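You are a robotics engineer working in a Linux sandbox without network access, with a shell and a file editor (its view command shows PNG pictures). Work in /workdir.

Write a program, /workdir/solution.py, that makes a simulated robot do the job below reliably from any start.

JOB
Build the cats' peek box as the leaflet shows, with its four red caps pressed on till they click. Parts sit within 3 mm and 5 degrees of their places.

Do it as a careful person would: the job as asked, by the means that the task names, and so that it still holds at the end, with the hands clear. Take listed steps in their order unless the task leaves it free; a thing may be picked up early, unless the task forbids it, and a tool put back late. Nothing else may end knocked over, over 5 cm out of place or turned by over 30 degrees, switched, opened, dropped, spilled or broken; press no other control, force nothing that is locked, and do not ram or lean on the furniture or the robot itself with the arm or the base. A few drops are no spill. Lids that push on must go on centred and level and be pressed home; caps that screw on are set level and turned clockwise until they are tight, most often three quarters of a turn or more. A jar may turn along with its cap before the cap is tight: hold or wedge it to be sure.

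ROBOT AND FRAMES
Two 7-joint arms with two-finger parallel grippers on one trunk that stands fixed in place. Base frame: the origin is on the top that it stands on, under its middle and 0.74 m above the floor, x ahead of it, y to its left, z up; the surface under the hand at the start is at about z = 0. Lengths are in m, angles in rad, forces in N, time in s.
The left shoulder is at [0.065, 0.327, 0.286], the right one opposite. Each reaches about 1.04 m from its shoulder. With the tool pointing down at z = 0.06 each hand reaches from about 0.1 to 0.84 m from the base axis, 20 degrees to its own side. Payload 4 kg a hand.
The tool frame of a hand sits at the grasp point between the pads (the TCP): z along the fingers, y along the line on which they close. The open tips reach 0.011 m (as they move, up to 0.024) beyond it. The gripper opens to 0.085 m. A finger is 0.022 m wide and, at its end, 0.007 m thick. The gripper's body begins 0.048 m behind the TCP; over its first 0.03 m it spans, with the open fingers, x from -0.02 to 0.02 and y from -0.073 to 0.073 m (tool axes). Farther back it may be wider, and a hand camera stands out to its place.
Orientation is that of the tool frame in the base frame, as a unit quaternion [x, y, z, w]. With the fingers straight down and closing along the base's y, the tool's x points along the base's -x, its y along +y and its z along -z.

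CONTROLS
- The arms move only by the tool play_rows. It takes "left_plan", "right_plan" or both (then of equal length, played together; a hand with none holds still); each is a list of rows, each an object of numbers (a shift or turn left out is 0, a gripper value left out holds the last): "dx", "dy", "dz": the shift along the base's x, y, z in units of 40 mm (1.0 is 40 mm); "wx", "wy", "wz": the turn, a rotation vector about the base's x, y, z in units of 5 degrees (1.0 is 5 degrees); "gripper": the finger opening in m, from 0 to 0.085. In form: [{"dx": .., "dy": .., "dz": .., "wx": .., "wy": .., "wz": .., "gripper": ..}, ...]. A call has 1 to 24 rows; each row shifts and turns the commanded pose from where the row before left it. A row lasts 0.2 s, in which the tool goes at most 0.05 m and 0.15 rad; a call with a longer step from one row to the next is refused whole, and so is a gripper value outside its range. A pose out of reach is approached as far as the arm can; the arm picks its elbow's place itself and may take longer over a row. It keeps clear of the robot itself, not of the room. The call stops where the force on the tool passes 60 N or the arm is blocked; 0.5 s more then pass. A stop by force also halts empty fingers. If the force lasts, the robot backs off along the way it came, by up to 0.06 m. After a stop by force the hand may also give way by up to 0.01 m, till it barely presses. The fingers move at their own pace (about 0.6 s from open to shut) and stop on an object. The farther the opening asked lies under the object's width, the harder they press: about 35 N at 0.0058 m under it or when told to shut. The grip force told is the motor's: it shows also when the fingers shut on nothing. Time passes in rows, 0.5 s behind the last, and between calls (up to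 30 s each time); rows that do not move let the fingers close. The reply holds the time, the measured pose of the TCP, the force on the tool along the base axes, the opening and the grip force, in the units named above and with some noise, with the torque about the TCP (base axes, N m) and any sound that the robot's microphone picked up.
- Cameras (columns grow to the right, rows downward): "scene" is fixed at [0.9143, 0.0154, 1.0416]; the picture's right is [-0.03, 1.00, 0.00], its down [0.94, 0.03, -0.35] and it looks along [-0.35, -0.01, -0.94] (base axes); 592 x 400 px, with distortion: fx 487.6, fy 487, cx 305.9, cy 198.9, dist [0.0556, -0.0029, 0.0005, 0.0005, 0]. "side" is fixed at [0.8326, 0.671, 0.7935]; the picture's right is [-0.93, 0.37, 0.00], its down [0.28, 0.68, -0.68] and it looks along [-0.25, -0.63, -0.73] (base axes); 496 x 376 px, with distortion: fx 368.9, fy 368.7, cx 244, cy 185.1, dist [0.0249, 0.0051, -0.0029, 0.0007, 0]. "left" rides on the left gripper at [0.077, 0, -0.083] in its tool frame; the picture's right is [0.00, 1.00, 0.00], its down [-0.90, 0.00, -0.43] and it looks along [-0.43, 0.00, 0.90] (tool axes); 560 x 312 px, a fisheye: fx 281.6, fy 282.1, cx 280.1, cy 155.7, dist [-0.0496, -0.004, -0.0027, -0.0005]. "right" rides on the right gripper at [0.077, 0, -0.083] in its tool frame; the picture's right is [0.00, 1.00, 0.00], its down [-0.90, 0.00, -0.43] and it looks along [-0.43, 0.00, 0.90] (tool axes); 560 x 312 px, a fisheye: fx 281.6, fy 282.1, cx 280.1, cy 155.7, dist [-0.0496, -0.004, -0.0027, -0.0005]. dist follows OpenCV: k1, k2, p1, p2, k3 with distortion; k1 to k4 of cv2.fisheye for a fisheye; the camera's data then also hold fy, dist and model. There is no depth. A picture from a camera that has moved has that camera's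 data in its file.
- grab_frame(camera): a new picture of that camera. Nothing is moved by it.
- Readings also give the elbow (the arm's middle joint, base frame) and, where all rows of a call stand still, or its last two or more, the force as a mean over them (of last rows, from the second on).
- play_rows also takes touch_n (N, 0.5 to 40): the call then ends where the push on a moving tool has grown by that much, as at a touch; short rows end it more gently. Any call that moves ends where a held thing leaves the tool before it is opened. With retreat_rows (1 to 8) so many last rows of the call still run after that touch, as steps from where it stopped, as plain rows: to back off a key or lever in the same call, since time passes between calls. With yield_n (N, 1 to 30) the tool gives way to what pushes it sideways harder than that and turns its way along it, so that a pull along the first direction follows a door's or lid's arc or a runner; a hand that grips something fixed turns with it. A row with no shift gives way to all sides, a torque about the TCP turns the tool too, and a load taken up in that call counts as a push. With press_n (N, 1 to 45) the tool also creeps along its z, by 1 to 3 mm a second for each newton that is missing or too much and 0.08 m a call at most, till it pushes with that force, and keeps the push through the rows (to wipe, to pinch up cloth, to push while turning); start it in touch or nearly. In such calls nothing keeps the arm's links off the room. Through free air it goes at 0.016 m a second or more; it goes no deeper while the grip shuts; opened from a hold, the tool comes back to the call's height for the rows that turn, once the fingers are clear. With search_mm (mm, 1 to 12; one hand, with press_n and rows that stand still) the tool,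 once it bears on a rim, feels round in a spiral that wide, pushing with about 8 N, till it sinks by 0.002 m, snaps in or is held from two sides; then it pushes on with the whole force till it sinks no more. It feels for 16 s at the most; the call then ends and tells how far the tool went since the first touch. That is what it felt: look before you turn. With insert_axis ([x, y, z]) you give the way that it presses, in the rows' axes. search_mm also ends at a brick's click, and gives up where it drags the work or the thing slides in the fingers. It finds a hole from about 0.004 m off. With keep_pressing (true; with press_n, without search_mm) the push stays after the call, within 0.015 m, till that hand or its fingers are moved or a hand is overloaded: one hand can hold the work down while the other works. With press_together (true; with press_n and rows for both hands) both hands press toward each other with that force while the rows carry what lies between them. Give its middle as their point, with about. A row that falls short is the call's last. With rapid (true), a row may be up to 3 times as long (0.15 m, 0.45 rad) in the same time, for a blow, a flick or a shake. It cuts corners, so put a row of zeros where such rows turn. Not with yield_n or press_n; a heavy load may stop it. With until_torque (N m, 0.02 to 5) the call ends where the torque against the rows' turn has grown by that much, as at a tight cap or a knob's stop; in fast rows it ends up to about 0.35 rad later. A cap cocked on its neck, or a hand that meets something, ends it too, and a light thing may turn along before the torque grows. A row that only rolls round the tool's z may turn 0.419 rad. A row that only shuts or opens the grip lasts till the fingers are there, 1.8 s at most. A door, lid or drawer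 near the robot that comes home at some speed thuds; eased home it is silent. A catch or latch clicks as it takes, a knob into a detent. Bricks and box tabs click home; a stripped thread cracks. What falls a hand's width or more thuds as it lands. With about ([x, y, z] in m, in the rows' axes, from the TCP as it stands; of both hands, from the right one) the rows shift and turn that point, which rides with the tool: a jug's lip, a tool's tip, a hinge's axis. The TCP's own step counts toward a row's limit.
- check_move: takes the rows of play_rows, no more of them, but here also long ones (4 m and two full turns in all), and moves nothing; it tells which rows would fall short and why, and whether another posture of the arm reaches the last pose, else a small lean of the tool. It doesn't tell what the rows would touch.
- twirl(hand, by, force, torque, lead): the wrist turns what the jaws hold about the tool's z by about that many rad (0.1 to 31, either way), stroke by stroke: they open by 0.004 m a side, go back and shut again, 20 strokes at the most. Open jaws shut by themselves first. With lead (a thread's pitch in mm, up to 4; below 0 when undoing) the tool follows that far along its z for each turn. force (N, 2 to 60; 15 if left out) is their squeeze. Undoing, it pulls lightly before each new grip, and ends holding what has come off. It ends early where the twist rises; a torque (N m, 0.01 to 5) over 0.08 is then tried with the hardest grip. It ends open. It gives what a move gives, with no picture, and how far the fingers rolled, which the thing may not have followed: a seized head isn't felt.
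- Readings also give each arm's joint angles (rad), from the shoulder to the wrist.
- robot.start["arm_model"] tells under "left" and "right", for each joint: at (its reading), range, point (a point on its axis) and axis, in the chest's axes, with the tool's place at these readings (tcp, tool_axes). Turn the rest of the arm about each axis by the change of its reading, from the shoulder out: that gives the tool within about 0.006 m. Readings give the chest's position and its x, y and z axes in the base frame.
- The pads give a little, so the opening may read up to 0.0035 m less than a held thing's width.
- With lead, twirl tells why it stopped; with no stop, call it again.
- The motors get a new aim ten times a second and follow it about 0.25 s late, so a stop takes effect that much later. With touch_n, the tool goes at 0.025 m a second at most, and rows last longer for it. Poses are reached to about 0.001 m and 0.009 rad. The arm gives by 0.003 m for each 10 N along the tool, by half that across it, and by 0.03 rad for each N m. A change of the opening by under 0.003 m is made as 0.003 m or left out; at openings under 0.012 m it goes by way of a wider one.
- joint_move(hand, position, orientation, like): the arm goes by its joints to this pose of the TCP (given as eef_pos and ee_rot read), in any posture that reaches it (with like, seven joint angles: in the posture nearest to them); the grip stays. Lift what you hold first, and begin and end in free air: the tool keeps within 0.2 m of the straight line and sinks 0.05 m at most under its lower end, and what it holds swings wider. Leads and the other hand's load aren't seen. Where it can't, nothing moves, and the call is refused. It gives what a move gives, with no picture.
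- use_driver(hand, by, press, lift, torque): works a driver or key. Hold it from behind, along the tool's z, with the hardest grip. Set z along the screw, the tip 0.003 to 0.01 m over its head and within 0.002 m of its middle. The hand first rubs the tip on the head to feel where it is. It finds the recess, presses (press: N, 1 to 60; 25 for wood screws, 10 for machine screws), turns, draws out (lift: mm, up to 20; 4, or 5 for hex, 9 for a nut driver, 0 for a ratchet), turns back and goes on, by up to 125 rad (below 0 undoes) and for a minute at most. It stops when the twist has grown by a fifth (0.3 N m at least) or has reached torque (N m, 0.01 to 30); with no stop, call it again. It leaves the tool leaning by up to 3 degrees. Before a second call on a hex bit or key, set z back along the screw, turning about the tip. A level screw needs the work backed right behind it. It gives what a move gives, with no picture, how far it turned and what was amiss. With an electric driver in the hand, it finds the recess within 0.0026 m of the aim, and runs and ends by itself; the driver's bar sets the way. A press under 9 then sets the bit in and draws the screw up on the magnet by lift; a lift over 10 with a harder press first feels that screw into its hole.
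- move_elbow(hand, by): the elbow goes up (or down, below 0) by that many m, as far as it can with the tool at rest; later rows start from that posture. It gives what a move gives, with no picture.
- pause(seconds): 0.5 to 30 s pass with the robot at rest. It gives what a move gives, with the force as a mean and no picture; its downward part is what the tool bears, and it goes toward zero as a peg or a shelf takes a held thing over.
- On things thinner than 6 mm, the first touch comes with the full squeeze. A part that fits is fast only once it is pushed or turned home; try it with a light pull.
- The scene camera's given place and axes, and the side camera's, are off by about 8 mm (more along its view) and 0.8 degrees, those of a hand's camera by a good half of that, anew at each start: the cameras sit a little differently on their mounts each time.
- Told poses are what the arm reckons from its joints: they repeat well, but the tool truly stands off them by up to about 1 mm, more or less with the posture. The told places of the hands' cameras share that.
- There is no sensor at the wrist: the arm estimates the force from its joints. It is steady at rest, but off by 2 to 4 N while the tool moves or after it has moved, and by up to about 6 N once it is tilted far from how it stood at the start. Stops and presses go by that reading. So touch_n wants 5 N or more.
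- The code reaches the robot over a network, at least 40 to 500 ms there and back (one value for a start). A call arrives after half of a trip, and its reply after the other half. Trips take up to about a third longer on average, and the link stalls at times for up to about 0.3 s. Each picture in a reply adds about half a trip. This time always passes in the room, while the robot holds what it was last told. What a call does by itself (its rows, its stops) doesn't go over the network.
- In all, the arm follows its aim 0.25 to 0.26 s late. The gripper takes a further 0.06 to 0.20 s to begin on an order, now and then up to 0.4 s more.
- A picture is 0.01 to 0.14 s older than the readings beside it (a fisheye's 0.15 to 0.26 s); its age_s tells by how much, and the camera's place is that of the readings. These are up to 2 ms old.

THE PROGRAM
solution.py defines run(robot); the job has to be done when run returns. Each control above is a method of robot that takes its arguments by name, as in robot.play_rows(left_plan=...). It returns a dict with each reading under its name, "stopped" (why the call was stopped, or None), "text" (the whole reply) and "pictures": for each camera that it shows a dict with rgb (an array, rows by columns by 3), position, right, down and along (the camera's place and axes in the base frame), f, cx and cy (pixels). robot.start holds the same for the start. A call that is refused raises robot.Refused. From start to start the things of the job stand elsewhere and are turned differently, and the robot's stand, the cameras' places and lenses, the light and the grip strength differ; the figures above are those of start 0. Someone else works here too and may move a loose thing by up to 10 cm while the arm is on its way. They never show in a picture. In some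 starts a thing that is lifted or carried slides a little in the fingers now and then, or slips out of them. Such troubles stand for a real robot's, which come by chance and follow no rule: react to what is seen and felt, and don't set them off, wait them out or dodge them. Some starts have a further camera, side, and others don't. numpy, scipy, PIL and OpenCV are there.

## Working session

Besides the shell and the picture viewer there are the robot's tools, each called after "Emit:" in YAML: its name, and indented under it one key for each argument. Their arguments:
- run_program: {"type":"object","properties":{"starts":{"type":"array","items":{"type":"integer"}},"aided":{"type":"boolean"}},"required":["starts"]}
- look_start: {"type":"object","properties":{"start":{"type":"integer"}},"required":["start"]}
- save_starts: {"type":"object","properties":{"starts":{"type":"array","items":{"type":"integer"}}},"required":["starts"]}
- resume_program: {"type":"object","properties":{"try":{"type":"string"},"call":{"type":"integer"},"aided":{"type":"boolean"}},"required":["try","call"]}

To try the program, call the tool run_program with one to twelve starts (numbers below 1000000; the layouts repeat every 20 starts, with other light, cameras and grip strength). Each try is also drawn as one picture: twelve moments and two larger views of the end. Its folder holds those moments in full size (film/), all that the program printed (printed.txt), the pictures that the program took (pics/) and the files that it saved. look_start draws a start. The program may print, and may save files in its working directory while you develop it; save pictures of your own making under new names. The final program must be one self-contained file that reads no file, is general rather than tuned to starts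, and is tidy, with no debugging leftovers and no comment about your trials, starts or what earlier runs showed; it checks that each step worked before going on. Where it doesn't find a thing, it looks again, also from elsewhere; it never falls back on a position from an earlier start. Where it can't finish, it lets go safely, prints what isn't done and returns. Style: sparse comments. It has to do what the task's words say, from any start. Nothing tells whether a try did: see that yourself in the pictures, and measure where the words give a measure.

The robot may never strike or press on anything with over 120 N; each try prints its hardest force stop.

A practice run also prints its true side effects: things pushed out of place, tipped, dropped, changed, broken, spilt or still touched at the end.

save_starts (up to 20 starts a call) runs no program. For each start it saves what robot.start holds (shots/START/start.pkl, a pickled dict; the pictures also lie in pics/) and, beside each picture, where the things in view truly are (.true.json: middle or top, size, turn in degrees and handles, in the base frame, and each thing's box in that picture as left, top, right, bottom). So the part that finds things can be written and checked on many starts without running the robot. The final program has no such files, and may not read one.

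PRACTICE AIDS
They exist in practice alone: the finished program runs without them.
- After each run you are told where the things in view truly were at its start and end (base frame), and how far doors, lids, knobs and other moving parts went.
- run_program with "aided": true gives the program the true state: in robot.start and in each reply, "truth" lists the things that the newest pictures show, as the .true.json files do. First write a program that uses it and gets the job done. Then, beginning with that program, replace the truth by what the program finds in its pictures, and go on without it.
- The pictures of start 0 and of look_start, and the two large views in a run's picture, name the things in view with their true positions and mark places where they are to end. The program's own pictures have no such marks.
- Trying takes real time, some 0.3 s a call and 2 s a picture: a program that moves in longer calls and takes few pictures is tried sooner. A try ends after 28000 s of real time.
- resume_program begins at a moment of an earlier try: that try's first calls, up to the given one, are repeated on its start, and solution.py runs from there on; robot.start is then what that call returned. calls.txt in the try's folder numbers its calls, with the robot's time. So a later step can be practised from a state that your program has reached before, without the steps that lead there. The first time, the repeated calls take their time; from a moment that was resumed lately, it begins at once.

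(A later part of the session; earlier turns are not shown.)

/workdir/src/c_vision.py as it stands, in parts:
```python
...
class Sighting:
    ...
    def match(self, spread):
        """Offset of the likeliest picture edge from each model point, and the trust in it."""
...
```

```bash
cd /workdir && cat dev/t1.py dev/t6.py dev/e2.py dev/base.py dev/mont.py; ls runs runs/007_start2 | head -80; head -60 all.txt
```

```text
exec(open('/workdir/dev/lib.py').read())
def calib(s,extra=()):
    d=f'runs/009_start{s}'; fx,fy,T0=pickle.load(open(d+'/truth.pkl','rb'))
    mounts={'left':Mount(),'right':Mount()}
    views=[mkview(f,mounts) for f in sorted(glob.glob(d+'/[sf][LR]?.pkl'))+[f'{d}/{e}.pkl' for e in extra]]
    floor=Thing('floor',FLOOR,flat(fx,fy,0.01,90))
    things=[floor]
    for sh,dx in ((LONG_WALL,-.095),(LONG_WALL,-.045),(SHORT_WALL,.005),(SHORT_WALL,.055),(SHORT_DIVIDER,.105),(LONG_DIVIDER,.155)):
        things.append(Thing('p',sh,flat(fx+dx,fy+.275,0.01,90)))
    lid=[t for t in T0 if t['name']=='peek box lid']
    free={m:sigma(5,5,5,.6,.6,.6) for m in mounts.values()}
    fit(views,[floor],free,things,spreads=(8,8,6,6,4,4,3,3))
    if lid and lid[0]['tilt']==0:
        things.append(Thing('lid',LID,flat(*lid[0]['centre'][:2],0.018,lid[0]['yaw'])))
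    free={m:sigma(5,5,5,.6,.6,.6) for m in mounts.values()}
    free.update({t:sigma(2,2,.05,.05,.05,1) for t in things})
    free.update({v:sigma(.4,.4,.4,.06,.06,.06) for v in views})
    t=time.time(); db=fit(views,things,free,spreads=(3,3,2,2,1.5,1,1,.8,.8,.8))
    return fx,fy,mounts,views,things,db
if __name__=='__main__':
  for s in map(int,sys.argv[1:]):
    fx,fy,mounts,views,things,db=calib(s)
    print(s,[ (mmdeg(offset(m.local,np.eye(4)))) for m in mounts.values()],mmdeg(db[mounts['left']]))
    print('  floor',mmdeg(offset(things[0].local,flat(fx,fy,.01,90))),'support',[round(support(views,t,things)[0],2) for t in things])
    J=np.array([mmdeg(offset(v.local,np.eye(4))) for v in views]); print('  jitter rms',np.sqrt((J**2).mean(0)))
  mont([draw(v,things) for v in views if v.name in ('fL0','fR1','sL4','sL1','sR1','sR4')],cols=2,s=0.85)
exec(open('/workdir/dev/lib.py').read())
for s in STARTS:
    views,things,board=gt(s); views=[v for v in views if v.name[0]=='s']
    b=board.local[:3,3]
    for sh,nm in ((FLOOR,'floor'),(LID,'lid'),(POST,'post'),(CAP,'cap'),(LONG_DIVIDER,'ld'),(LONG_WALL,'lw'),(SHORT_WALL,'sw'),(SHORT_DIVIDER,'sd')):
        if len(sys.argv)>1 and nm not in sys.argv: continue
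        t0=time.time(); known=[board]+([t for t in things if t.shape in(FLOOR,LID)] if sh not in (FLOOR,LID) else [])
        solids=Boxes.join(t.shape.core.at(t.at()) for t in known)
        c,r={FLOOR:((-.03,0),(.13,.13)),LID:((-.065,-.28),(.15,.15)),POST:((0,-.2),(.22,.38)),CAP:((0,0),(.23,.5))}.get(sh,((0,.28),(.22,.15)))
        seeds=[board.local@flat(x*MM,y*MM,.011,k*90) for x,y in RACK for k in range(4)] if sh is POST else [board.local@flat(x*MM,y*MM,.01,90) for x,y in HOLDERS] if sh.hi[1]<.004 else ()
        P=search(views,sh,b+(*c,0),r,known,seeds,count=10 if sh in(POST,CAP) else 3)
        t1=time.time(); out=[]
        for p in P:
            th=Thing('',sh,p); sc=refine(views,th,known)
            t=min((t for t in things if t.shape is sh),key=lambda t:np.linalg.norm(middle(sh,th.local)-middle(sh,t.local)))
            d=np.linalg.norm(middle(sh,th.local)-middle(sh,t.local))*1000
            a=min(apart(th.local@A,t.local)[1] for A in sh.alike) if sh is not CAP else np.degrees(np.arccos(min(1,th.local[:3,2]@t.local[:3,2])))
            out.append(f'{sc:.2f}:'+(f'{d:.1f}/{a:.0f}' if d<20 else 'x'))
        print(s,nm,*out,round(t1-t0,1),round(time.time()-t1,1),flush=True)
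import pickle
LOG = open('log.txt', 'w')
def log(*a): print(*a, file=LOG, flush=True)
class A:
    def __init__(s, robot, side):
        s.robot, s.side = robot, side; s.r = robot.start
        s.cmd = s.pose(); s.m = robot.start['arm_model'][side]; s.n=0
    def pose(s): return pose(s.r[s.side+'_eef_pos'], Rotation.from_quat(s.r[s.side+'_ee_rot']).as_matrix())
    def path(s, T, wind):
        l0,y0 = lean_and_yaw(s.cmd[:3,:3]); l1,y1 = lean_and_yaw(T[:3,:3])
        dy = (y1-y0+np.pi)%(2*np.pi)-np.pi
        if wind: dy -= np.sign(dy+1e-9)*2*np.pi
        n = max(1, math.ceil(np.linalg.norm(T[:3,3]-s.cmd[:3,3])/0.045), math.ceil((abs(dy)+np.linalg.norm(l1-l0))/0.145))
        return [tool_pose(s.cmd[:3,3]*(1-f)+T[:3,3]*f, np.degrees(y0+dy*f), l0*(1-f)+l1*f) for f in np.arange(1,n+1)/n]
    def rows(s, path):
        out=[]; c=s.cmd
        for T in path:
            d=offset(T,c); c=T
            out.append(dict(zip(('dx','dy','dz','wx','wy','wz'), map(float, np.r_[d[:3]/0.04, np.degrees(d[3:])/5]))))
        return out
    def go(s, T, grip=None):
        l0,y0 = lean_and_yaw(s.cmd[:3,:3]); l1,y1 = lean_and_yaw(T[:3,:3])
        dy = (y1-y0+np.pi)%(2*np.pi)-np.pi
        az = lambda p: math.atan2(p[1]-(0.33 if s.side=='left' else -0.33), p[0]-0.06)
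        j7 = s.r[s.side+'_joint angles'][6]
        sg = -1 if s.side=='left' else 1
        pred = j7 + sg*(dy-(az(T[:3,3])-az(s.cmd[:3,3])))
        for wind in ((0,1) if abs(pred)<np.pi else (1,0)):
            p = s.path(T, wind)
            c = s.robot.check_move(**{s.side+'_plan': s.rows(p[::-1][::3][::-1])})
            if 'fall short' not in c['text'] or s.n==0: log(s.side,wind,c['text'][:200]) if s.n==0 else None
            s.n+=1
            if 'would fall short:' not in c['text']: break
            log(s.side,wind,c['text'][:300])
        rows = s.rows(p)+[{}]
        if grip is not None: rows[0]['gripper']=grip
        for i in range(0,len(rows),24): s.r = s.robot.play_rows(**{s.side+'_plan': rows[i:i+24]})
        s.cmd = T
        log(s.side, np.round(T[:3,3],3), round(np.degrees(y1)), 'pred',round(pred,2), wind, np.round(apart(s.pose(),T),4), s.r[s.side+'_joint angles'], s.r['stopped'])
    def snap(s, name):
        r = s.robot.grab_frame(camera=s.side)
        r['last'] = {k:v for k,v in s.r.items() if k!='pictures'}
        pickle.dump(r, open(name+'.pkl','wb'))
def run(robot):
    L, R = A(robot,'left'), A(robot,'right')
    T0 = robot.start['truth']
    ld = [t for t in T0 if t['name']=='long divider'][0]['centre']; fx, fy = ld[0]-0.155, ld[1]-0.275
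    pickle.dump((fx,fy,T0), open('truth.pkl','wb'))
    L.go(tool_pose((0.44,0.5,0.28))); 
    for i,(p,yaw) in enumerate((((0.44,-0.45,0.28),0),((0.44,-0.22,0.28),0),((0.44,0.0,0.28),0),((0.56,-0.05,0.22),-90),((0.56,-0.25,0.22),-90),((0.56,-0.42,0.22),-90))):
        R.go(tool_pose(p,yaw)); R.snap(f'sR{i}')
    for i,(p,yaw) in enumerate((((0.44,0.5,0.28),0),((0.44,0.28,0.28),0),((0.44,0.05,0.28),0),((0.56,0.05,0.22),90),((0.56,0.25,0.22),90),((0.56,0.42,0.22),90))):
        L.go(tool_pose(p,yaw)); L.snap(f'sL{i}')
    for H,n,sg in ((L,'L',1),(R,'R',-1)):
        for i,(d,yaw) in enumerate((((0,0,0.15),90),((0.0,0,0.15),179),((0.0,0,0.15),270),((0,0,0.14),0))):
            H.go(tool_pose(np.array([fx,fy,0])+d,yaw*sg)); H.snap(f'f{n}{i}')
        H.go(tool_pose((0.45,sg*0.45,0.25),0))
    if fy>0.17:
        L.go(tool_pose((0.5,0.12,0.22),0),grip=0.03)
        R.go(tool_pose((0.42,-0.12,0.24),90,(np.radians(62),0,0))); R.snap('g0')
        L.go(tool_pose((0.5,0.12,0.22),90)); R.snap('g1')
        L.go(tool_pose((0.5,0.12,0.22),90),grip=0.085); R.snap('g2')
        L.go(tool_pose((0.5,0.12,0.22),270),grip=0.0); R.snap('g3')
        R.go(tool_pose((0.45,-0.4,0.25),0))
        for i,x in enumerate((0.405,0.505,0.605,0.655)):
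            L.go(tool_pose((x-0.03,fy+0.275,0.12),0,(0,np.radians(-25),0)),grip=0.085); L.snap(f'w{i}')
    if fx<0.47:
        for i,(p,yaw) in enumerate((((0.585,-0.207,0.135),0),((0.585,-0.207,0.135),-90),((0.585,-0.207,0.135),-179),((0.585,-0.207,0.135),-270),((0.598,-0.05,0.07),0),((0.598,-0.05,0.07),-179),((0.567,-0.523,0.08),-179),((0.567,-0.523,0.08),-90),((0.567,-0.523,0.08),0),((0.415,-0.305,0.15),0),((0.415,-0.305,0.15),-90),((0.415,-0.305,0.15),-179))):
            if i in (4,6,9): R.go(shifted(R.cmd,(0,0,0.08))); R.go(tool_pose((p[0],p[1],0.17),yaw))
            R.go(tool_pose(p,yaw)); R.snap(f'c{i}')
import math, json, pickle
import numpy as np, cv2
from scipy.spatial.transform import Rotation as Rot
LOG = open('log.txt', 'w')
def log(*a): print(*a, file=LOG, flush=True)
DOWN = np.array([[-1., 0, 0], [0, 1, 0], [0, 0, -1]])
def rz(a): return Rot.from_euler('z', a, degrees=True).as_matrix()
def ry(a): return Rot.from_euler('y', a, degrees=True).as_matrix()
def rx(a): return Rot.from_euler('x', a, degrees=True).as_matrix()
class X:
    def __init__(s, robot):
        s.r = robot; s.last = dict(robot.start); s.n = 0
        s.cmd = {h: s.pose(h) for h in ('left', 'right')}
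    def pose(s, h):
        return np.array(s.last[h + '_eef_pos']), Rot.from_quat(s.last[h + '_ee_rot']).as_matrix()
    def play(s, **k):
        r = s.r.play_rows(**k); s.last.update(r)
        return r
    def show(s, h, tag):
        p, R = s.pose(h); r = s.last
        extra = [l for l in r['text'].split('\n') if not l.startswith(('left', 'right', 'chest', 'clock'))]
        log(tag, r['clock'], np.round(p*1000,1), np.round(Rot.from_matrix(R@s.cmd[h][1].T).as_rotvec()*1000), r[h+'_contact_force'], r[h+'_grip_width'], r[h+'_grip_force'], [e[:200].replace('(left hand): the force on the tool changed by as much as was asked; the commanded pose now lies on the row\'s line, as far along as the tool got','touch').replace('(right hand): the force on the tool changed by as much as was asked; the commanded pose now lies on the row\'s line, as far along as the tool got','touch') for e in extra])
    def go(s, h, p, R=None, grip=None, step=0.04, **k):
        p0, R0 = s.cmd[h]
        if R is None: R = R0
        d = np.array(p) - p0; w = Rot.from_matrix(R @ R0.T).as_rotvec()
        n = max(1, math.ceil(np.linalg.norm(d) / step), math.ceil(np.linalg.norm(w) / 0.14))
        row = dict(zip(('dx', 'dy', 'dz', 'wx', 'wy', 'wz'), map(float, list(d / n / 0.04) + list(np.degrees(w) / n / 5))))
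        if grip is not None: row['gripper'] = grip
        while n > 0:
            r = s.play(**{h + '_plan': [row] * min(n, 24)}, **k); n -= 24
            if r['stopped']: break
        s.cmd[h] = (np.array(p, float), R)
        if r['stopped']:
            u = d / np.linalg.norm(d); s.cmd[h] = (p0 + u * ((s.pose(h)[0] - p0) @ u), R)
        return r
    def grip(s, h, g):
        s.play(**{h + '_plan': [{'gripper': g}]})
    def snap(s, cam, name):
        r = s.r.grab_frame(camera=cam); s.last['truth'] = r.get('truth')
        p = r['pictures'][cam]
        cv2.imwrite(name + '.png', p['rgb'][:, :, ::-1])
        r['last'] = {k: v for k, v in s.last.items() if k != 'pictures'}
        pickle.dump(r, open(name + '.pkl', 'wb'))
        return r
    def look(s, h, campos, R, name):
        s.go(h, np.array(campos) - R @ np.array([0.077, 0, -0.083]), R)
        return s.snap(h, name)
    def truth(s, n):
        log('  truth', [(t['centre'], t['yaw'], t['tilt']) for t in s.last['truth'] if n in t['name']])
import cv2,numpy as np,sys
def mont(files,out='/workdir/v.png',cols=3,s=1.0,crop=None):
    ims=[]
    for f in files:
        im=cv2.imread(f) if isinstance(f,str) else f
        if crop: im=im[crop[1]:crop[3],crop[0]:crop[2]]
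        im=cv2.resize(im,None,fx=s,fy=s,interpolation=cv2.INTER_CUBIC)
        if isinstance(f,str): cv2.putText(im,f.split('/')[-1][:-4],(4,16),0,0.55,(0,255,0),1)
        ims.append(im)
    h=max(i.shape[0] for i in ims);w=max(i.shape[1] for i in ims)
    ims=[np.pad(i,((0,h-i.shape[0]),(0,w-i.shape[1]),(0,0))) for i in ims]
    while len(ims)%cols: ims.append(np.zeros_like(ims[0]))
    cv2.imwrite(out,np.vstack([np.hstack(ims[i:i+cols]) for i in range(0,len(ims),cols)]))
if __name__=='__main__':
    a=sys.argv[1:]
    crop=None if a[2]=='-' else list(map(int,a[2].split(',')))
    mont(a[3:],cols=int(a[0]),s=float(a[1]),crop=crop)
runs:
002_start0
003_start0
004_start1
005_start1
006_start2
006_start3
006_start4
006_start5
007_start2
008_start20
008_start22
008_start24
008_start25
008_start27
008_start28
008_start37
008_start42
009_start101
009_start103
009_start106
009_start109
009_start111
009_start113
009_start115
009_start116
010_start0
010_start116

runs/007_start2:
calls.txt
film
film.png
ld_above.pkl
ld_above.png
ld_done.pkl
ld_done.png
ld_held.pkl
ld_held.png
ld_in.pkl
ld_in.png
ld_pre.pkl
ld_pre.png
log.txt
p0_above.pkl
p0_above.png
p0_done.pkl
p0_done.png
p0_held.pkl
p0_held.png
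p0_pre.pkl
p0_pre.png
p1_above.pkl
p1_above.png
p1_done.pkl
p1_done.png
p1_held.pkl
p1_held.png
p1_pre.pkl
p1_pre.png
pics
printed.txt
sd_above.pkl
sd_above.png
sd_done.pkl
sd_done.png
sd_held.pkl
sd_held.png
sd_in.pkl
sd_in.png
sd_pre.pkl
sd_pre.png
solution.py
--- 0 ['scene', 'right', 'left', 'side'] [0.3741, 0.2681, 0.3339] [0.4328, -0.1545, 0.29] [-0.0, -0.0001, 0.2858] [0.9143 0.0154 1.0416] (400, 592, 3) (312, 560, 3)
   corner post [0.635, -0.305, 0.053] [0.026, 0.026, 0.084] -180.0 0
   corner post [0.635, -0.239, 0.053] [0.026, 0.026, 0.084] 90.0 0
   corner post [0.612, -0.367, 0.042] [0.026, 0.026, 0.084] -70.0 0
   corner post [0.635, -0.107, 0.053] [0.026, 0.026, 0.084] -180.0 0
   long divider [0.655, 0.355, 0.04] [0.188, 0.005, 0.061] 90.0 0
   long wall [0.455, 0.355, 0.038] [0.181, 0.005, 0.057] 90.0 0
   long wall [0.405, 0.355, 0.038] [0.181, 0.005, 0.057] 90.0 0
   peek box floor [0.5, 0.08, 0.018] [0.23, 0.17, 0.016] 90.0 0
   peek box lid [0.465, -0.205, 0.033] [0.23, 0.17, 0.03] 90.0 0
   post cap [0.648, -0.01, 0.02] [0.024, 0.024, 0.02] 90.0 0
   post cap [0.648, 0.05, 0.02] [0.024, 0.024, 0.02] 90.0 0
   post cap [0.648, 0.11, 0.02] [0.024, 0.024, 0.02] 90.0 0
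   post cap [0.648, 0.17, 0.02] [0.024, 0.024, 0.02] 90.0 0
   short divider [0.605, 0.355, 0.041] [0.128, 0.005, 0.061] 90.0 0
   short wall [0.555, 0.355, 0.039] [0.121, 0.005, 0.057] 90.0 0
   short wall [0.505, 0.355, 0.039] [0.121, 0.005, 0.057] 90.0 0
--- 1 ['scene', 'right', 'left', 'side'] [0.4199, 0.1866, 0.3008] [0.443, -0.1235, 0.2719] [-0.0, 0.0001, 0.2858] [0.8173 0.2039 1.0788] (400, 592, 3) (312, 560, 3)
   corner post [0.628, -0.369, 0.042] [0.026, 0.026, 0.084] 157.0 0
   corner post [0.595, -0.404, 0.013] [0.026, 0.026, 0.084] -159.0 90
   corner post [0.524, -0.404, 0.013] [0.026, 0.026, 0.084] 165.0 90
   corner post [0.635, -0.107, 0.053] [0.026, 0.026, 0.084] -180.0 0
   long divider [0.655, 0.355, 0.04] [0.188, 0.005, 0.061] 90.0 0
   long wall [0.455, 0.355, 0.038] [0.181, 0.005, 0.057] 90.0 0
   long wall [0.405, 0.355, 0.038] [0.181, 0.005, 0.057] 90.0 0
   peek box floor [0.5, 0.08, 0.018] [0.23, 0.17, 0.016] 90.0 0
   peek box lid [0.465, -0.205, 0.033] [0.23, 0.17, 0.03] 90.0 0
   post cap [0.648, -0.01, 0.02] [0.024, 0.024, 0.02] 90.0 0
   post cap [0.686, -0.125, 0.02] [0.024, 0.024, 0.02] 55.0 0
   post cap [0.648, 0.11, 0.02] [0.024, 0.024, 0.02] 90.0 0
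   post cap [0.691, 0.082, 0.02] [0.024, 0.024, 0.02] 68.0 0
   short divider [0.605, 0.355, 0.041] [0.128, 0.005, 0.061] 90.0 0
   short wall [0.555, 0.355, 0.039] [0.121, 0.005, 0.057] 90.0 0
   short wall [0.505, 0.355, 0.039] [0.121, 0.005, 0.057] 90.0 0
--- 2 ['scene', 'right', 'left', 'side'] [0.4838, 0.2475, 0.3307] [0.4311, -0.1608, 0.357] [-0.0001, -0.0001, 0.2858] [0.7268 0.1383 1.0837] (400, 592, 3) (312, 560, 3)
   corner post [0.635, -0.305, 0.053] [0.026, 0.026, 0.084] -180.0 0
   corner post [0.635, -0.239, 0.053] [0.026, 0.026, 0.084] 90.0 0
   corner post [0.635, -0.173, 0.053] [0.026, 0.026, 0.084] 0.0 0
   corner post [0.635, -0.107, 0.053] [0.026, 0.026, 0.084] -180.0 0
   long divider [0.655, 0.355, 0.04] [0.188, 0.005, 0.061] 90.0 0
   long wall [0.455, 0.355, 0.038] [0.181, 0.005, 0.057] 90.0 0
   long wall [0.405, 0.355, 0.038] [0.181, 0.005, 0.057] 90.0 0
   peek box floor [0.5, 0.08, 0.018] [0.23, 0.17, 0.016] 90.0 0
   peek box lid [0.465, -0.205, 0.033] [0.23, 0.17, 0.03] 90.0 0
   post cap [0.711, -0.124, 0.015] [0.024, 0.024, 0.02] -93.0 33
   post cap [0.648, 0.05, 0.02] [0.024, 0.024, 0.02] 90.0 0
   post cap [0.648, 0.11, 0.02] [0.024, 0.024, 0.02] 90.0 0
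   post cap [0.712, 0.343, 0.014] [0.024, 0.024, 0.02] 132.0 30
   short divider [0.605, 0.355, 0.041] [0.128, 0.005, 0.061] 90.0 0
   short wall [0.555, 0.355, 0.039] [0.121, 0.005, 0.057] 90.0 0
   short wall [0.505, 0.355, 0.039] [0.121, 0.005, 0.057] 90.0 0
--- 3 ['scene', 'right', 'left', 'side'] [0.4213, 0.1831, 0.2929] [0.4991, -0.3354, 0.2443] [-0.0, 0.0002, 0.2857] [ 0.7167 -0.0559  1.1143] (400, 592, 3) (312, 560, 3)
   corner post [0.613, -0.47, 0.042] [0.026, 0.026, 0.084] 134.0 0
   corner post [0.679, -0.439, 0.052] [0.026, 0.026, 0.084] -148.0 0
   corner post [0.635, -0.273, 0.053] [0.026, 0.026, 0.084] 0.0 0
   corner post [0.677, -0.22, 0.052] [0.026, 0.026, 0.084] 134.0 0
   long divider [0.655, 0.255, 0.04] [0.188, 0.005, 0.061] 90.0 0
   long wall [0.455, 0.255, 0.038] [0.181, 0.005, 0.057] 90.0 0
   long wall [0.405, 0.255, 0.038] [0.181, 0.005, 0.057] 90.0 0
   peek box leaflet [0.227, 0.073, 0.133] [0.42, 0.193, 0.265] 91.0 0
```

View /workdir/start0/pics/000_scene.png

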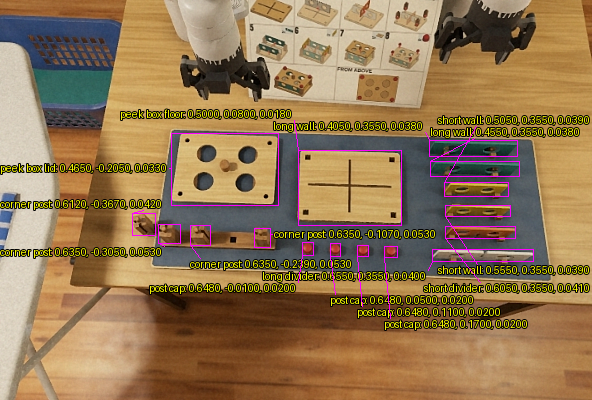

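View /workdir/m0.png

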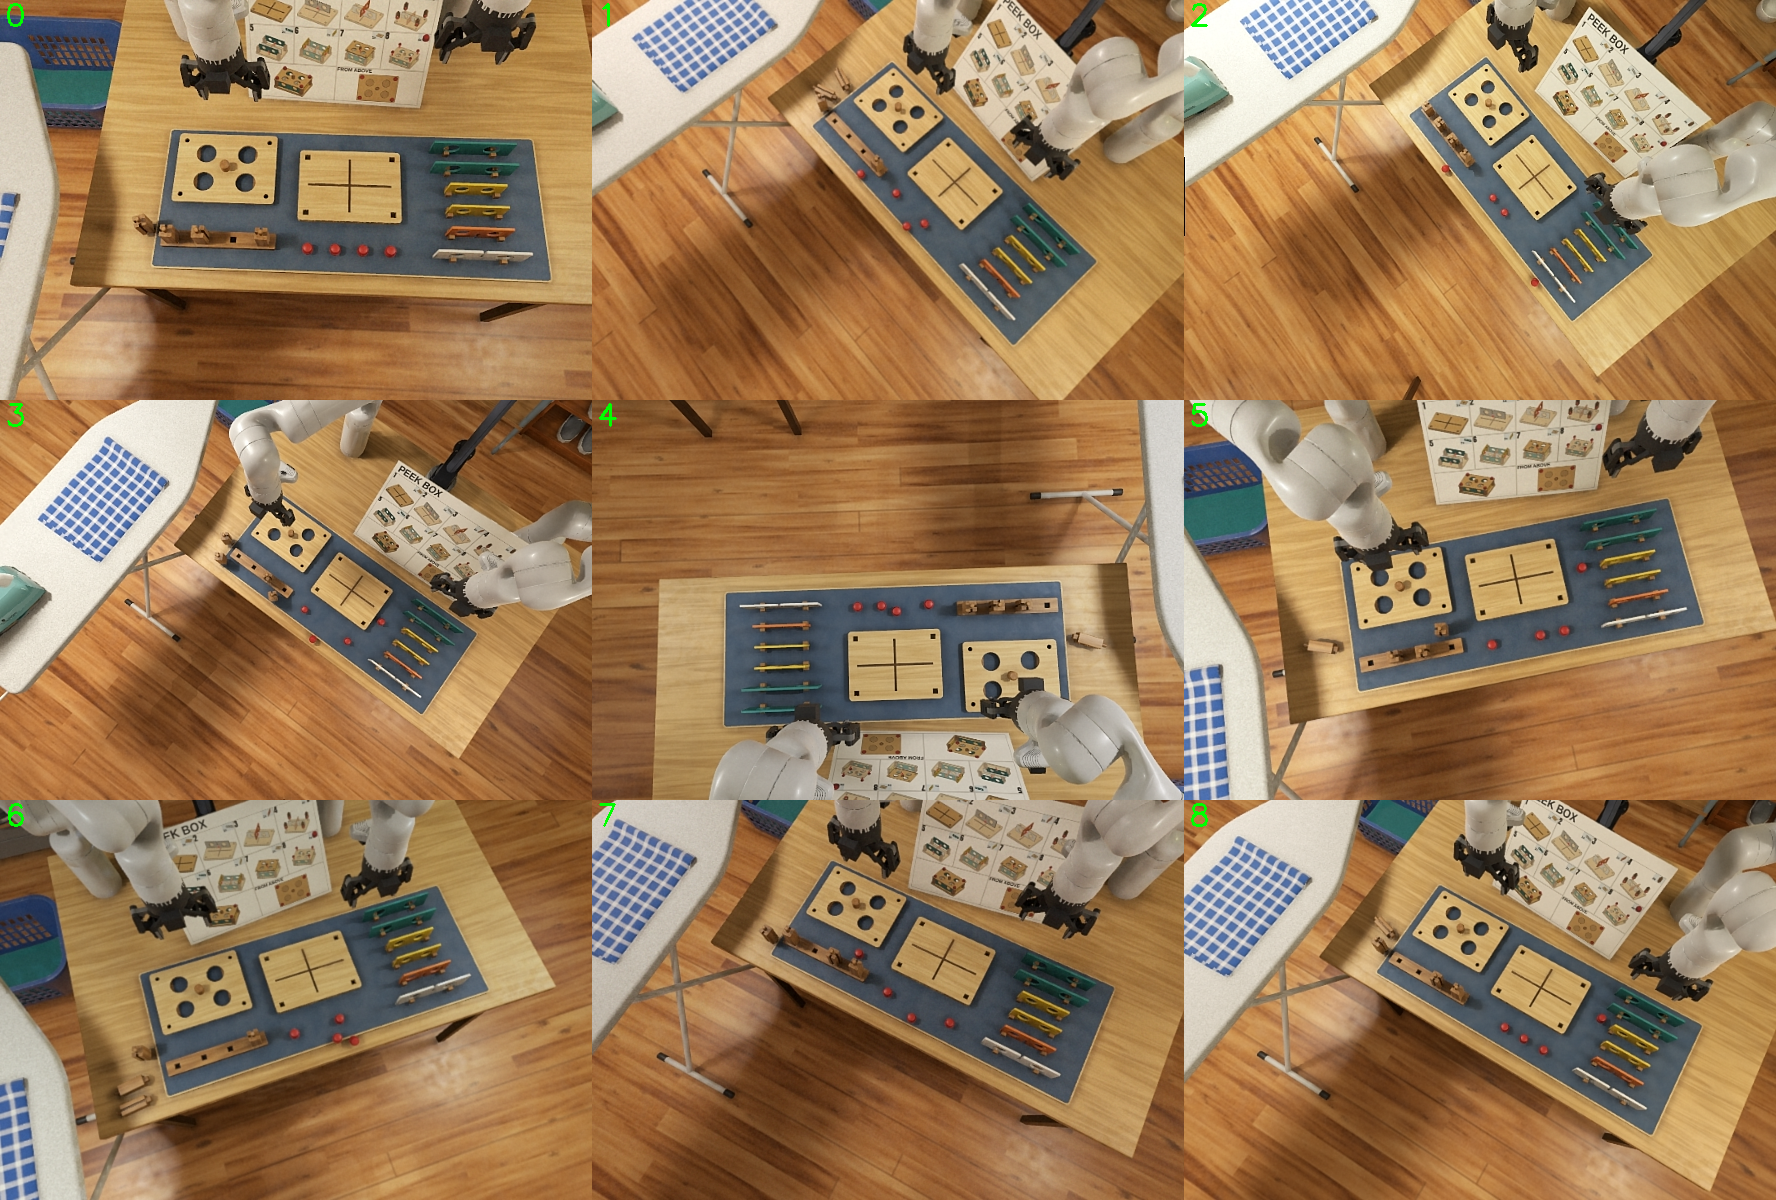

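```bash
cd /workdir && python3 - <<'E'
import re,ast
cur=None;D={}
for l in open('all.txt'):
    if l.startswith('---'): cur=int(l.split()[1]);D[cur]=[];print(l[:140].strip()) if 0 else None;D[cur].append(('hdr',l))
    else:
        m=re.match(r'\s+(.*?) (\[.*?\]) (\[.*?\]) (\S+) (\S+)',l); D[cur].append((m[1],ast.literal_eval(m[2]),float(m[4]),float(m[5])))
for s,T in D.items():
    ld=[t for t in T if t[0]=='long divider']
    fl=[t for t in T if t[0]=='peek box floor']
    print(s,'floor',fl[0][1:] if fl else None,'lid',[t[1:] for t in T if t[0]=='peek box lid'],'leaf',[t[1:3] for t in T if 'leaflet' in t[0]],'side' in T[0][1])
    fx,fy=(ld[0][1][0]-.155,ld[0][1][1]-.275) if ld else fl[0][1][:2]
    print('    posts',[t[1:] for t in T if t[0]=='corner post' and not(abs(t[1][0]-fx-.135)<.0015 and t[1][2]==0.053)])
    print('    caps',[t[1:] for t in T if t[0]=='post cap' and not(abs(t[1][0]-fx-.148)<.0015 and t[1][2]==0.02)])
E
cat runs/007_start2/log.txt | cut -c1-220 | head -70
```

```text
0 floor ([0.5, 0.08, 0.018], 90.0, 0.0) lid [([0.465, -0.205, 0.033], 90.0, 0.0)] leaf [] True
    posts [([0.612, -0.367, 0.042], -70.0, 0.0)]
    caps []
1 floor ([0.5, 0.08, 0.018], 90.0, 0.0) lid [([0.465, -0.205, 0.033], 90.0, 0.0)] leaf [] True
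    posts [([0.628, -0.369, 0.042], 157.0, 0.0), ([0.595, -0.404, 0.013], -159.0, 90.0), ([0.524, -0.404, 0.013], 165.0, 90.0)]
    caps [([0.686, -0.125, 0.02], 55.0, 0.0), ([0.691, 0.082, 0.02], 68.0, 0.0)]
2 floor ([0.5, 0.08, 0.018], 90.0, 0.0) lid [([0.465, -0.205, 0.033], 90.0, 0.0)] leaf [] True
    posts []
    caps [([0.711, -0.124, 0.015], -93.0, 33.0), ([0.712, 0.343, 0.014], 132.0, 30.0)]
3 floor None lid [([0.465, -0.305, 0.033], 90.0, 0.0)] leaf [([0.227, 0.073, 0.133], 91.0)] True
    posts [([0.613, -0.47, 0.042], 134.0, 0.0), ([0.679, -0.439, 0.052], -148.0, 0.0), ([0.677, -0.22, 0.052], 134.0, 0.0)]
    caps [([0.713, -0.028, 0.014], 26.0, 29.0), ([0.526, 0.124, 0.02], -84.0, 0.0)]
4 floor None lid [([0.465, -0.205, 0.033], 90.0, 0.0)] leaf [([0.238, 0.021, 0.133], 88.0)] True
    posts [([0.544, -0.404, 0.013], 161.0, 90.0)]
    caps [([0.633, 0.072, 0.02], -89.0, 0.0)]
5 floor None lid [([0.465, -0.305, 0.033], 90.0, 0.0)] leaf [([0.186, 0.037, 0.133], 84.0)] True
    posts [([0.572, -0.519, 0.013], 164.0, 90.0), ([0.593, -0.221, 0.052], -97.0, 0.0)]
    caps [([0.502, 0.147, 0.02], -112.0, 0.0)]
6 floor ([0.5, 0.13, 0.018], 90.0, 0.0) lid [([0.465, -0.155, 0.033], 90.0, 0.0)] leaf [] True
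    posts [([0.582, -0.325, 0.042], -102.0, 0.0), ([0.693, -0.374, 0.013], -174.0, 90.0), ([0.645, -0.37, 0.013], -172.0, 90.0)]
    caps [([0.693, 0.138, 0.02], -175.0, 0.0), ([0.713, 0.177, 0.014], 2.0, 29.0)]
7 floor ([0.5, -0.02, 0.018], 90.0, 0.0) lid [([0.465, -0.305, 0.033], 90.0, 0.0)] leaf [] True
    posts [([0.655, -0.465, 0.042], -95.0, 0.0)]
    caps [([0.681, -0.023, 0.02], -179.0, 0.0), ([0.587, -0.23, 0.02], 115.0, 0.0)]
8 floor ([0.5, 0.08, 0.018], 90.0, 0.0) lid [([0.465, -0.205, 0.033], 90.0, 0.0)] leaf [] True
    posts [([0.568, -0.405, 0.013], -16.0, 90.0), ([0.628, -0.371, 0.042], 86.0, 0.0)]
    caps [([0.49, 0.264, 0.02], -93.0, 0.0)]
9 floor None lid [([0.465, -0.305, 0.033], 90.0, 0.0)] leaf [([0.206, 0.064, 0.133], 88.0)] True
    posts [([0.616, -0.467, 0.042], 11.0, 0.0), ([0.561, -0.473, 0.042], -44.0, 0.0)]
    caps [([0.626, -0.031, 0.02], 6.0, 0.0), ([0.733, 0.213, 0.01], -157.0, 180.0), ([0.712, 0.185, 0.014], 142.0, 30.0)]
10 floor None lid [([0.465, -0.205, 0.033], 90.0, 0.0)] leaf [([0.199, -0.046, 0.133], 81.0)] True
    posts [([0.585, -0.322, 0.052], -169.0, 0.0), ([0.602, -0.367, 0.042], -103.0, 0.0)]
    caps [([0.687, -0.12, 0.02], 57.0, 0.0), ([0.482, 0.235, 0.02], -149.0, 0.0), ([0.67, 0.076, 0.02], 137.0, 0.0)]
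11 floor ([0.5, -0.02, 0.018], 90.0, 0.0) lid [([0.405, -0.341, 0.031], 3.0, 4.0)] leaf [] True
    posts [([0.567, -0.521, 0.013], -166.0, 90.0), ([0.671, -0.474, 0.042], 142.0, 0.0)]
    caps []
12 floor ([0.5, -0.02, 0.018], 90.0, 0.0) lid [([0.465, -0.305, 0.033], 90.0, 0.0)] leaf [] True
    posts [([0.582, -0.469, 0.042], -12.0, 0.0), ([0.69, -0.226, 0.052], 179.0, 0.0)]
    caps [([0.512, 0.126, 0.02], 45.0, 0.0), ([0.712, -0.021, 0.014], -72.0, 33.0)]
13 floor ([0.5, 0.08, 0.018], 90.0, 0.0) lid [([0.405, -0.275, 0.033], 90.0, 0.0)] leaf [] True
    posts [([0.519, -0.409, 0.013], -5.0, 90.0), ([0.709, 0.165, 0.042], -86.0, 0.0)]
    caps [([0.577, -0.126, 0.02], -104.0, 0.0), ([0.696, 0.078, 0.02], -130.0, 0.0), ([0.651, 0.09, 0.02], -177.0, 0.0)]
14 floor None lid [([0.437, -0.347, 0.033], 92.0, 0.0)] leaf [([0.222, 0.024, 0.133], 84.0)] True
    posts [([0.627, -0.511, 0.013], -143.0, 90.0), ([0.671, -0.468, 0.042], 178.0, 0.0)]
    caps [([0.685, -0.221, 0.02], 176.0, 0.0)]
15 floor ([0.45, -0.02, 0.018], 90.0, 0.0) lid [([0.415, -0.305, 0.033], 90.0, 0.0)] leaf [] True
    posts [([0.625, -0.435, 0.052], 75.0, 0.0), ([0.567, -0.523, 0.013], -161.0, 90.0)]
    caps []
16 floor ([0.5, 0.18, 0.018], 90.0, 0.0) lid [([0.465, -0.105, 0.033], 90.0, 0.0)] leaf [] True
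    posts [([0.553, -0.274, 0.042], -101.0, 0.0), ([0.599, -0.315, 0.013], 152.0, 90.0), ([0.595, -0.024, 0.052], -168.0, 0.0)]
    caps [([0.511, 0.347, 0.02], -29.0, 0.0)]
17 floor ([0.5, 0.08, 0.018], 90.0, 0.0) lid [([0.465, -0.205, 0.033], 90.0, 0.0)] leaf [] True
    posts [([0.59, -0.329, 0.052], 67.0, 0.0), ([0.677, -0.322, 0.052], -16.0, 0.0)]
    caps [([0.691, 0.068, 0.02], -91.0, 0.0), ([0.519, 0.253, 0.02], 121.0, 0.0)]
18 floor None lid [([0.465, -0.305, 0.033], 90.0, 0.0)] leaf [([0.204, 0.036, 0.133], 96.0)] True
    posts [([0.672, -0.447, 0.052], -52.0, 0.0), ([0.578, -0.524, 0.013], 161.0, 90.0), ([0.692, -0.221, 0.052], 130.0, 0.0)]
    caps [([0.697, -0.02, 0.02], -89.0, 0.0), ([0.591, -0.227, 0.02], 149.0, 0.0)]
19 floor ([0.5, 0.08, 0.018], 90.0, 0.0) lid [([0.465, -0.205, 0.033], 90.0, 0.0)] leaf [] True
    posts [([0.58, -0.372, 0.042], -130.0, 0.0), ([0.598, -0.121, 0.052], 135.0, 0.0)]
    caps [([0.5, 0.254, 0.02], -96.0, 0.0)]
pre 8.6 [656.1 355.9  77.3] [ 1.  4. -1.] [0.7, -0.2, 0.7] 0.0248 0.1 []
closed 10.7 [655.8 355.8  77.7] [ 1.  4. -1.] [0.2, -0.2, 0.1] 0.0047 36.4 []
lifted 12.8 [655.5 355.9 160.3] [ 1.  4. -1.] [0.4, -0.8, -0.3] 0.0047 36.9 []
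  above -2 0 0 19.1 [498.5  80.4  97.1] [ 1.  4. -1.] [0.5, 1.1, -1.4] 0.0047 36.3 []
  down 21.0 [498.5  80.1  93.5] [ 1.  4. -1.] [-0.1, 0.9, -1.1] 0.0047 36.6 ['stopped in row 5 touch']
  above -1.5 0 0 23.2 [498.5  80.5  96.4] [ 1.  4. -1.] [0.3, 0.4, -0.4] 0.0047 36.8 []
  down 25.1 [499.2  80.   93.4] [ 1.  4. -1.] [0.8, 0.9, -0.4] 0.0047 37.1 ['stopped in row 5 touch']
  above -1 0 0 27.4 [499.2  80.3  96.6] [ 1.  4. -1.] [-0.9, -0.1, 0.0] 0.0047 37.0 []
  down 29.7 [500.1  80.2  89.6] [3. 3. 0.] [0.0, 0.7, 0.7] 0.0047 36.4 ['stopped in row 7 touch']
  above -0.5 0 0 31.9 [499.6  79.8  96.7] [ 1.  4. -1.] [-0.6, 0.3, -0.5] 0.0047 37.3 []
  down 34.3 [500.5  80.4  89.3] [ 3.  3. -1.] [0.8, 0.3, -0.4] 0.0047 36.7 ['stopped in row 7 touch']
  above 0.5 0 0 36.7 [501.   79.9  97.3] [ 1.  4. -1.] [-0.7, 0.5, -1.9] 0.0047 36.8 []
  down 39.0 [500.8  80.1  89.4] [1. 4. 0.] [0.3, 0.4, 0.1] 0.0047 36.8 ['stopped in row 7 touch']
  above 1 0 0 41.2 [501.9  80.4  97.4] [ 1.  4. -1.] [0.0, -0.1, -1.3] 0.0047 36.4 []
  down 43.2 [501.3  80.5  92.5] [ 1.  4. -1.] [0.3, 0.1, 0.4] 0.0047 36.4 ['stopped in row 5 touch']
  above 1.5 0 0 45.5 [502.  80.  97.] [ 1.  4. -1.] [-1.2, 0.4, 0.0] 0.0047 36.5 []
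  down 47.5 [501.8  80.3  93.1] [ 1.  4. -1.] [0.0, -0.1, 0.8] 0.0047 36.7 ['stopped in row 5 touch']
  above 2 0 0 49.8 [501.7  80.4  97. ] [ 1.  4. -1.] [-0.2, -0.4, -0.8] 0.0047 36.6 []
  down 51.7 [502.1  80.3  93.3] [ 1.  4. -1.] [-1.0, 0.3, -0.1] 0.0047 36.9 ['stopped in row 5 touch']
  above 0 -2 0 54.2 [500.6  78.6  97.1] [ 1.  4. -1.] [0.9, 1.1, -0.9] 0.0047 37.4 []
  down 56.2 [500.9  78.7  93. ] [ 0.  3. -1.] [-0.3, 1.2, 0.0] 0.0047 36.5 ['stopped in row 5 touch']
  above 0 -1 0 58.5 [500.3  79.5  97. ] [ 1.  4. -1.] [0.5, 0.7, -0.4] 0.0047 36.2 []
  down 60.7 [500.8  79.7  89.6] [ 1.  4. -1.] [-0.6, 1.2, 1.4] 0.0047 36.4 ['stopped in row 7 touch']
  above 0 1 0 63.0 [500.2  81.6  96. ] [ 1.  4. -1.] [0.3, 0.9, 0.3] 0.0047 37.7 []
  down 65.4 [500.7  80.9  89.5] [ 1.  4. -1.] [0.3, 0.8, 1.0] 0.0047 36.8 ['stopped in row 7 touch']
  above 0 2 0 67.6 [500.4  82.7  96.8] [ 1.  4. -1.] [0.7, 0.5, 0.0] 0.0047 36.8 []
  down 70.0 [500.6  80.8  90. ] [3. 3. 0.] [-0.1, 0.1, -0.8] 0.0047 37.2 ['stopped in row 7 touch']
  above 0 0 0.6 72.3 [500.5  80.5  96.8] [ 7.  1. -5.] [0.9, 0.4, -0.5] 0.0047 36.8 []
  down 74.6 [500.5  80.4  89.2] [ 1.  1. -3.] [0.5, 1.1, 0.2] 0.0047 36.6 ['stopped in row 7 touch']
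  above 0 0 0 76.9 [500.3  80.5  97.3] [0. 3. 0.] [0.5, 0.8, -0.7] 0.0047 36.5 []
  down 79.3 [500.4  79.9  89.1] [0. 3. 0.] [0.5, 1.5, 0.7] 0.0047 36.8 ['stopped in row 7 touch']
  truth [([0.5, 0.08, 0.052], 90.0, 0)]
  truth [([0.5, 0.08, 0.018], 90.0, 0)]
  truth [([0.5, 0.08, 0.052], 90.0, 0)]
  truth [([0.5, 0.08, 0.018], 90.0, 0)]
pre 89.1 [605.3 356.   77.4] [0. 3. 0.] [-0.2, -0.5, 0.4] 0.0248 0.0 []
closed 91.2 [605.3 355.9  77.4] [0. 3. 0.] [0.0, -0.5, 0.5] 0.0047 36.5 []
lifted 93.0 [605.4 356.1 145.9] [0. 0. 0.] [0.0, -0.4, -0.2] 0.0 31.4 ['stopped in row 5 (left hand): the held thing left the tool; the commanded pose is now the measured one']
  above -2 0 0 98.7 [499.   81.2 154.3] [0. 2. 2.] [0.1, 0.1, -0.6] 0.0 30.8 []
  down 101.6 [498.8  81.7 134.7] [0. 2. 2.] [0.1, 1.0, 0.4] 0.0 31.4 []
  above -1 0 0 104.0 [499.2  81.5 154.8] [0. 2. 2.] [0.4, 0.2, -0.8] 0.0 31.1 []
  down 106.9 [500.   81.  134.7] [0. 2. 2.] [-0.9, 0.2, 0.3] 0.0 31.2 []
  above 1 0 0 109.3 [502.2  81.  155. ] [0. 2. 2.] [0.4, 0.4, 0.0] 0.0 30.8 []
  down 112.2 [502.1  80.8 134.5] [0. 2. 2.] [-0.7, 0.5, 0.8] 0.0 31.1 []
  above 2 0 0 114.4 [502.8  81.3 154.8] [0. 2. 0.] [-1.1, 0.2, -0.1] 0.0 31.5 []
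  down 117.3 [502.8  81.  134.6] [0. 2. 2.] [0.0, 0.4, -1.1] 0.0 31.3 []
  above 0 -2 0 119.7 [501.4  79.2 154.5] [0. 2. 2.] [0.5, 0.7, -0.7] 0.0 30.8 []
  down 122.6 [501.3  79.4 134.4] [0. 2. 2.] [0.0, 0.4, -0.7] 0.0 31.3 []
  above 0 -1 0 124.9 [501.   80.5 155. ] [0. 2. 2.] [-0.5, -0.3, -0.8] 0.0 31.4 []
  down 127.8 [501.1  80.1 134.6] [0. 2. 2.] [-0.4, 0.1, 0.6] 0.0 31.1 []
  above 0 1 0 130.1 [500.6  82.2 154.7] [0. 2. 2.] [-0.6, 1.0, 0.2] 0.0 32.1 []
  down 133.1 [500.8  81.9 134.7] [0. 2. 2.] [0.6, 0.5, -0.5] 0.0 31.2 []
  above 0 2 0 135.3 [501.4  82.8 155.1] [0. 2. 2.] [-0.5, 0.5, -0.1] 0.0 31.0 []
  down 138.2 [500.7  83.2 134.2] [0. 2. 2.] [-0.6, 0.6, -0.3] 0.0 31.1 []
  above 0 0 0 140.5 [500.7  81.8 155.3] [0. 2. 2.] [0.1, -0.1, 0.1] 0.0 31.3 []
  down 143.4 [501.1  81.6 134.8] [0. 2. 2.] [1.6, 0.0, 0.7] 0.0 30.8 []
down 146.4 [501.6  80.7 106.1] [0. 2. 2.] [0.5, -0.1, 1.2] 0.0 31.3 ['stopped in row 10 touch']
  truth [([0.5, 0.08, 0.052], 90.0, 0), ([0.605, 0.355, 0.041], 90.0, 0)]
  truth [([0.5, 0.08, 0.018], 90.0, 0)]
  truth [([0.5, 0.081, 0.052], 90.0, 0), ([0.605, 0.355, 0.041], 90.0, 0)]
  truth [([0.5, 0.08, 0.018], 90.0, 0)]
pre 159.5 [ 635.  -107.3   74.6] [-2.  4. -2.] [1.8, 0.4, 0.0] 0.0453 0.0 []
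closed 161.7 [ 634.8 -107.2   75.1] [ 0.  4. -2.] [1.7, 0.7, 0.7] 0.026 38.4 []
  above -2.5 0 0 170.9 [564.  -16.8  94. ] [-1.  1.  3.] [1.2, 2.0, -0.5] 0.026 39.4 []
  down 172.8 [563.7 -17.4  90. ] [-1.  4.  3.] [3.7, 3.7, 2.4] 0.026 39.0 ['stopped in row 5 touch']
  above -1.5 0 0 175.1 [564.9 -17.2  93.8] [-1.  4.  3.] [2.1, 1.9, -1.2] 0.026 39.1 []
  down 177.1 [565.  -17.2  90. ] [-1.  1.  3.] [2.4, 2.5, 0.5] 0.026 39.0 ['stopped in row 5 touch']
  above -1 0 0 179.4 [564.8 -17.4  94. ] [-1.  4.  3.] [1.8, 3.0, -1.7] 0.026 38.8 []
  down 181.3 [565.  -17.2  89.9] [-1.  1.  3.] [1.4, 2.2, 1.2] 0.026 38.9 ['stopped in row 5 touch']
  above 1 0 0 183.8 [567.2 -17.   93.7] [-1.  4.  3.] [3.1, 1.8, -1.6] 0.026 39.6 []
```

```bash
cd /workdir && python3 dev/mont.py 3 1.0 - runs/007_start2/{ld_pre,ld_held,ld_above,ld_in,sd_above,p0_pre,p0_held,p0_above,p1_done}.png
```

```text
(no output)
```

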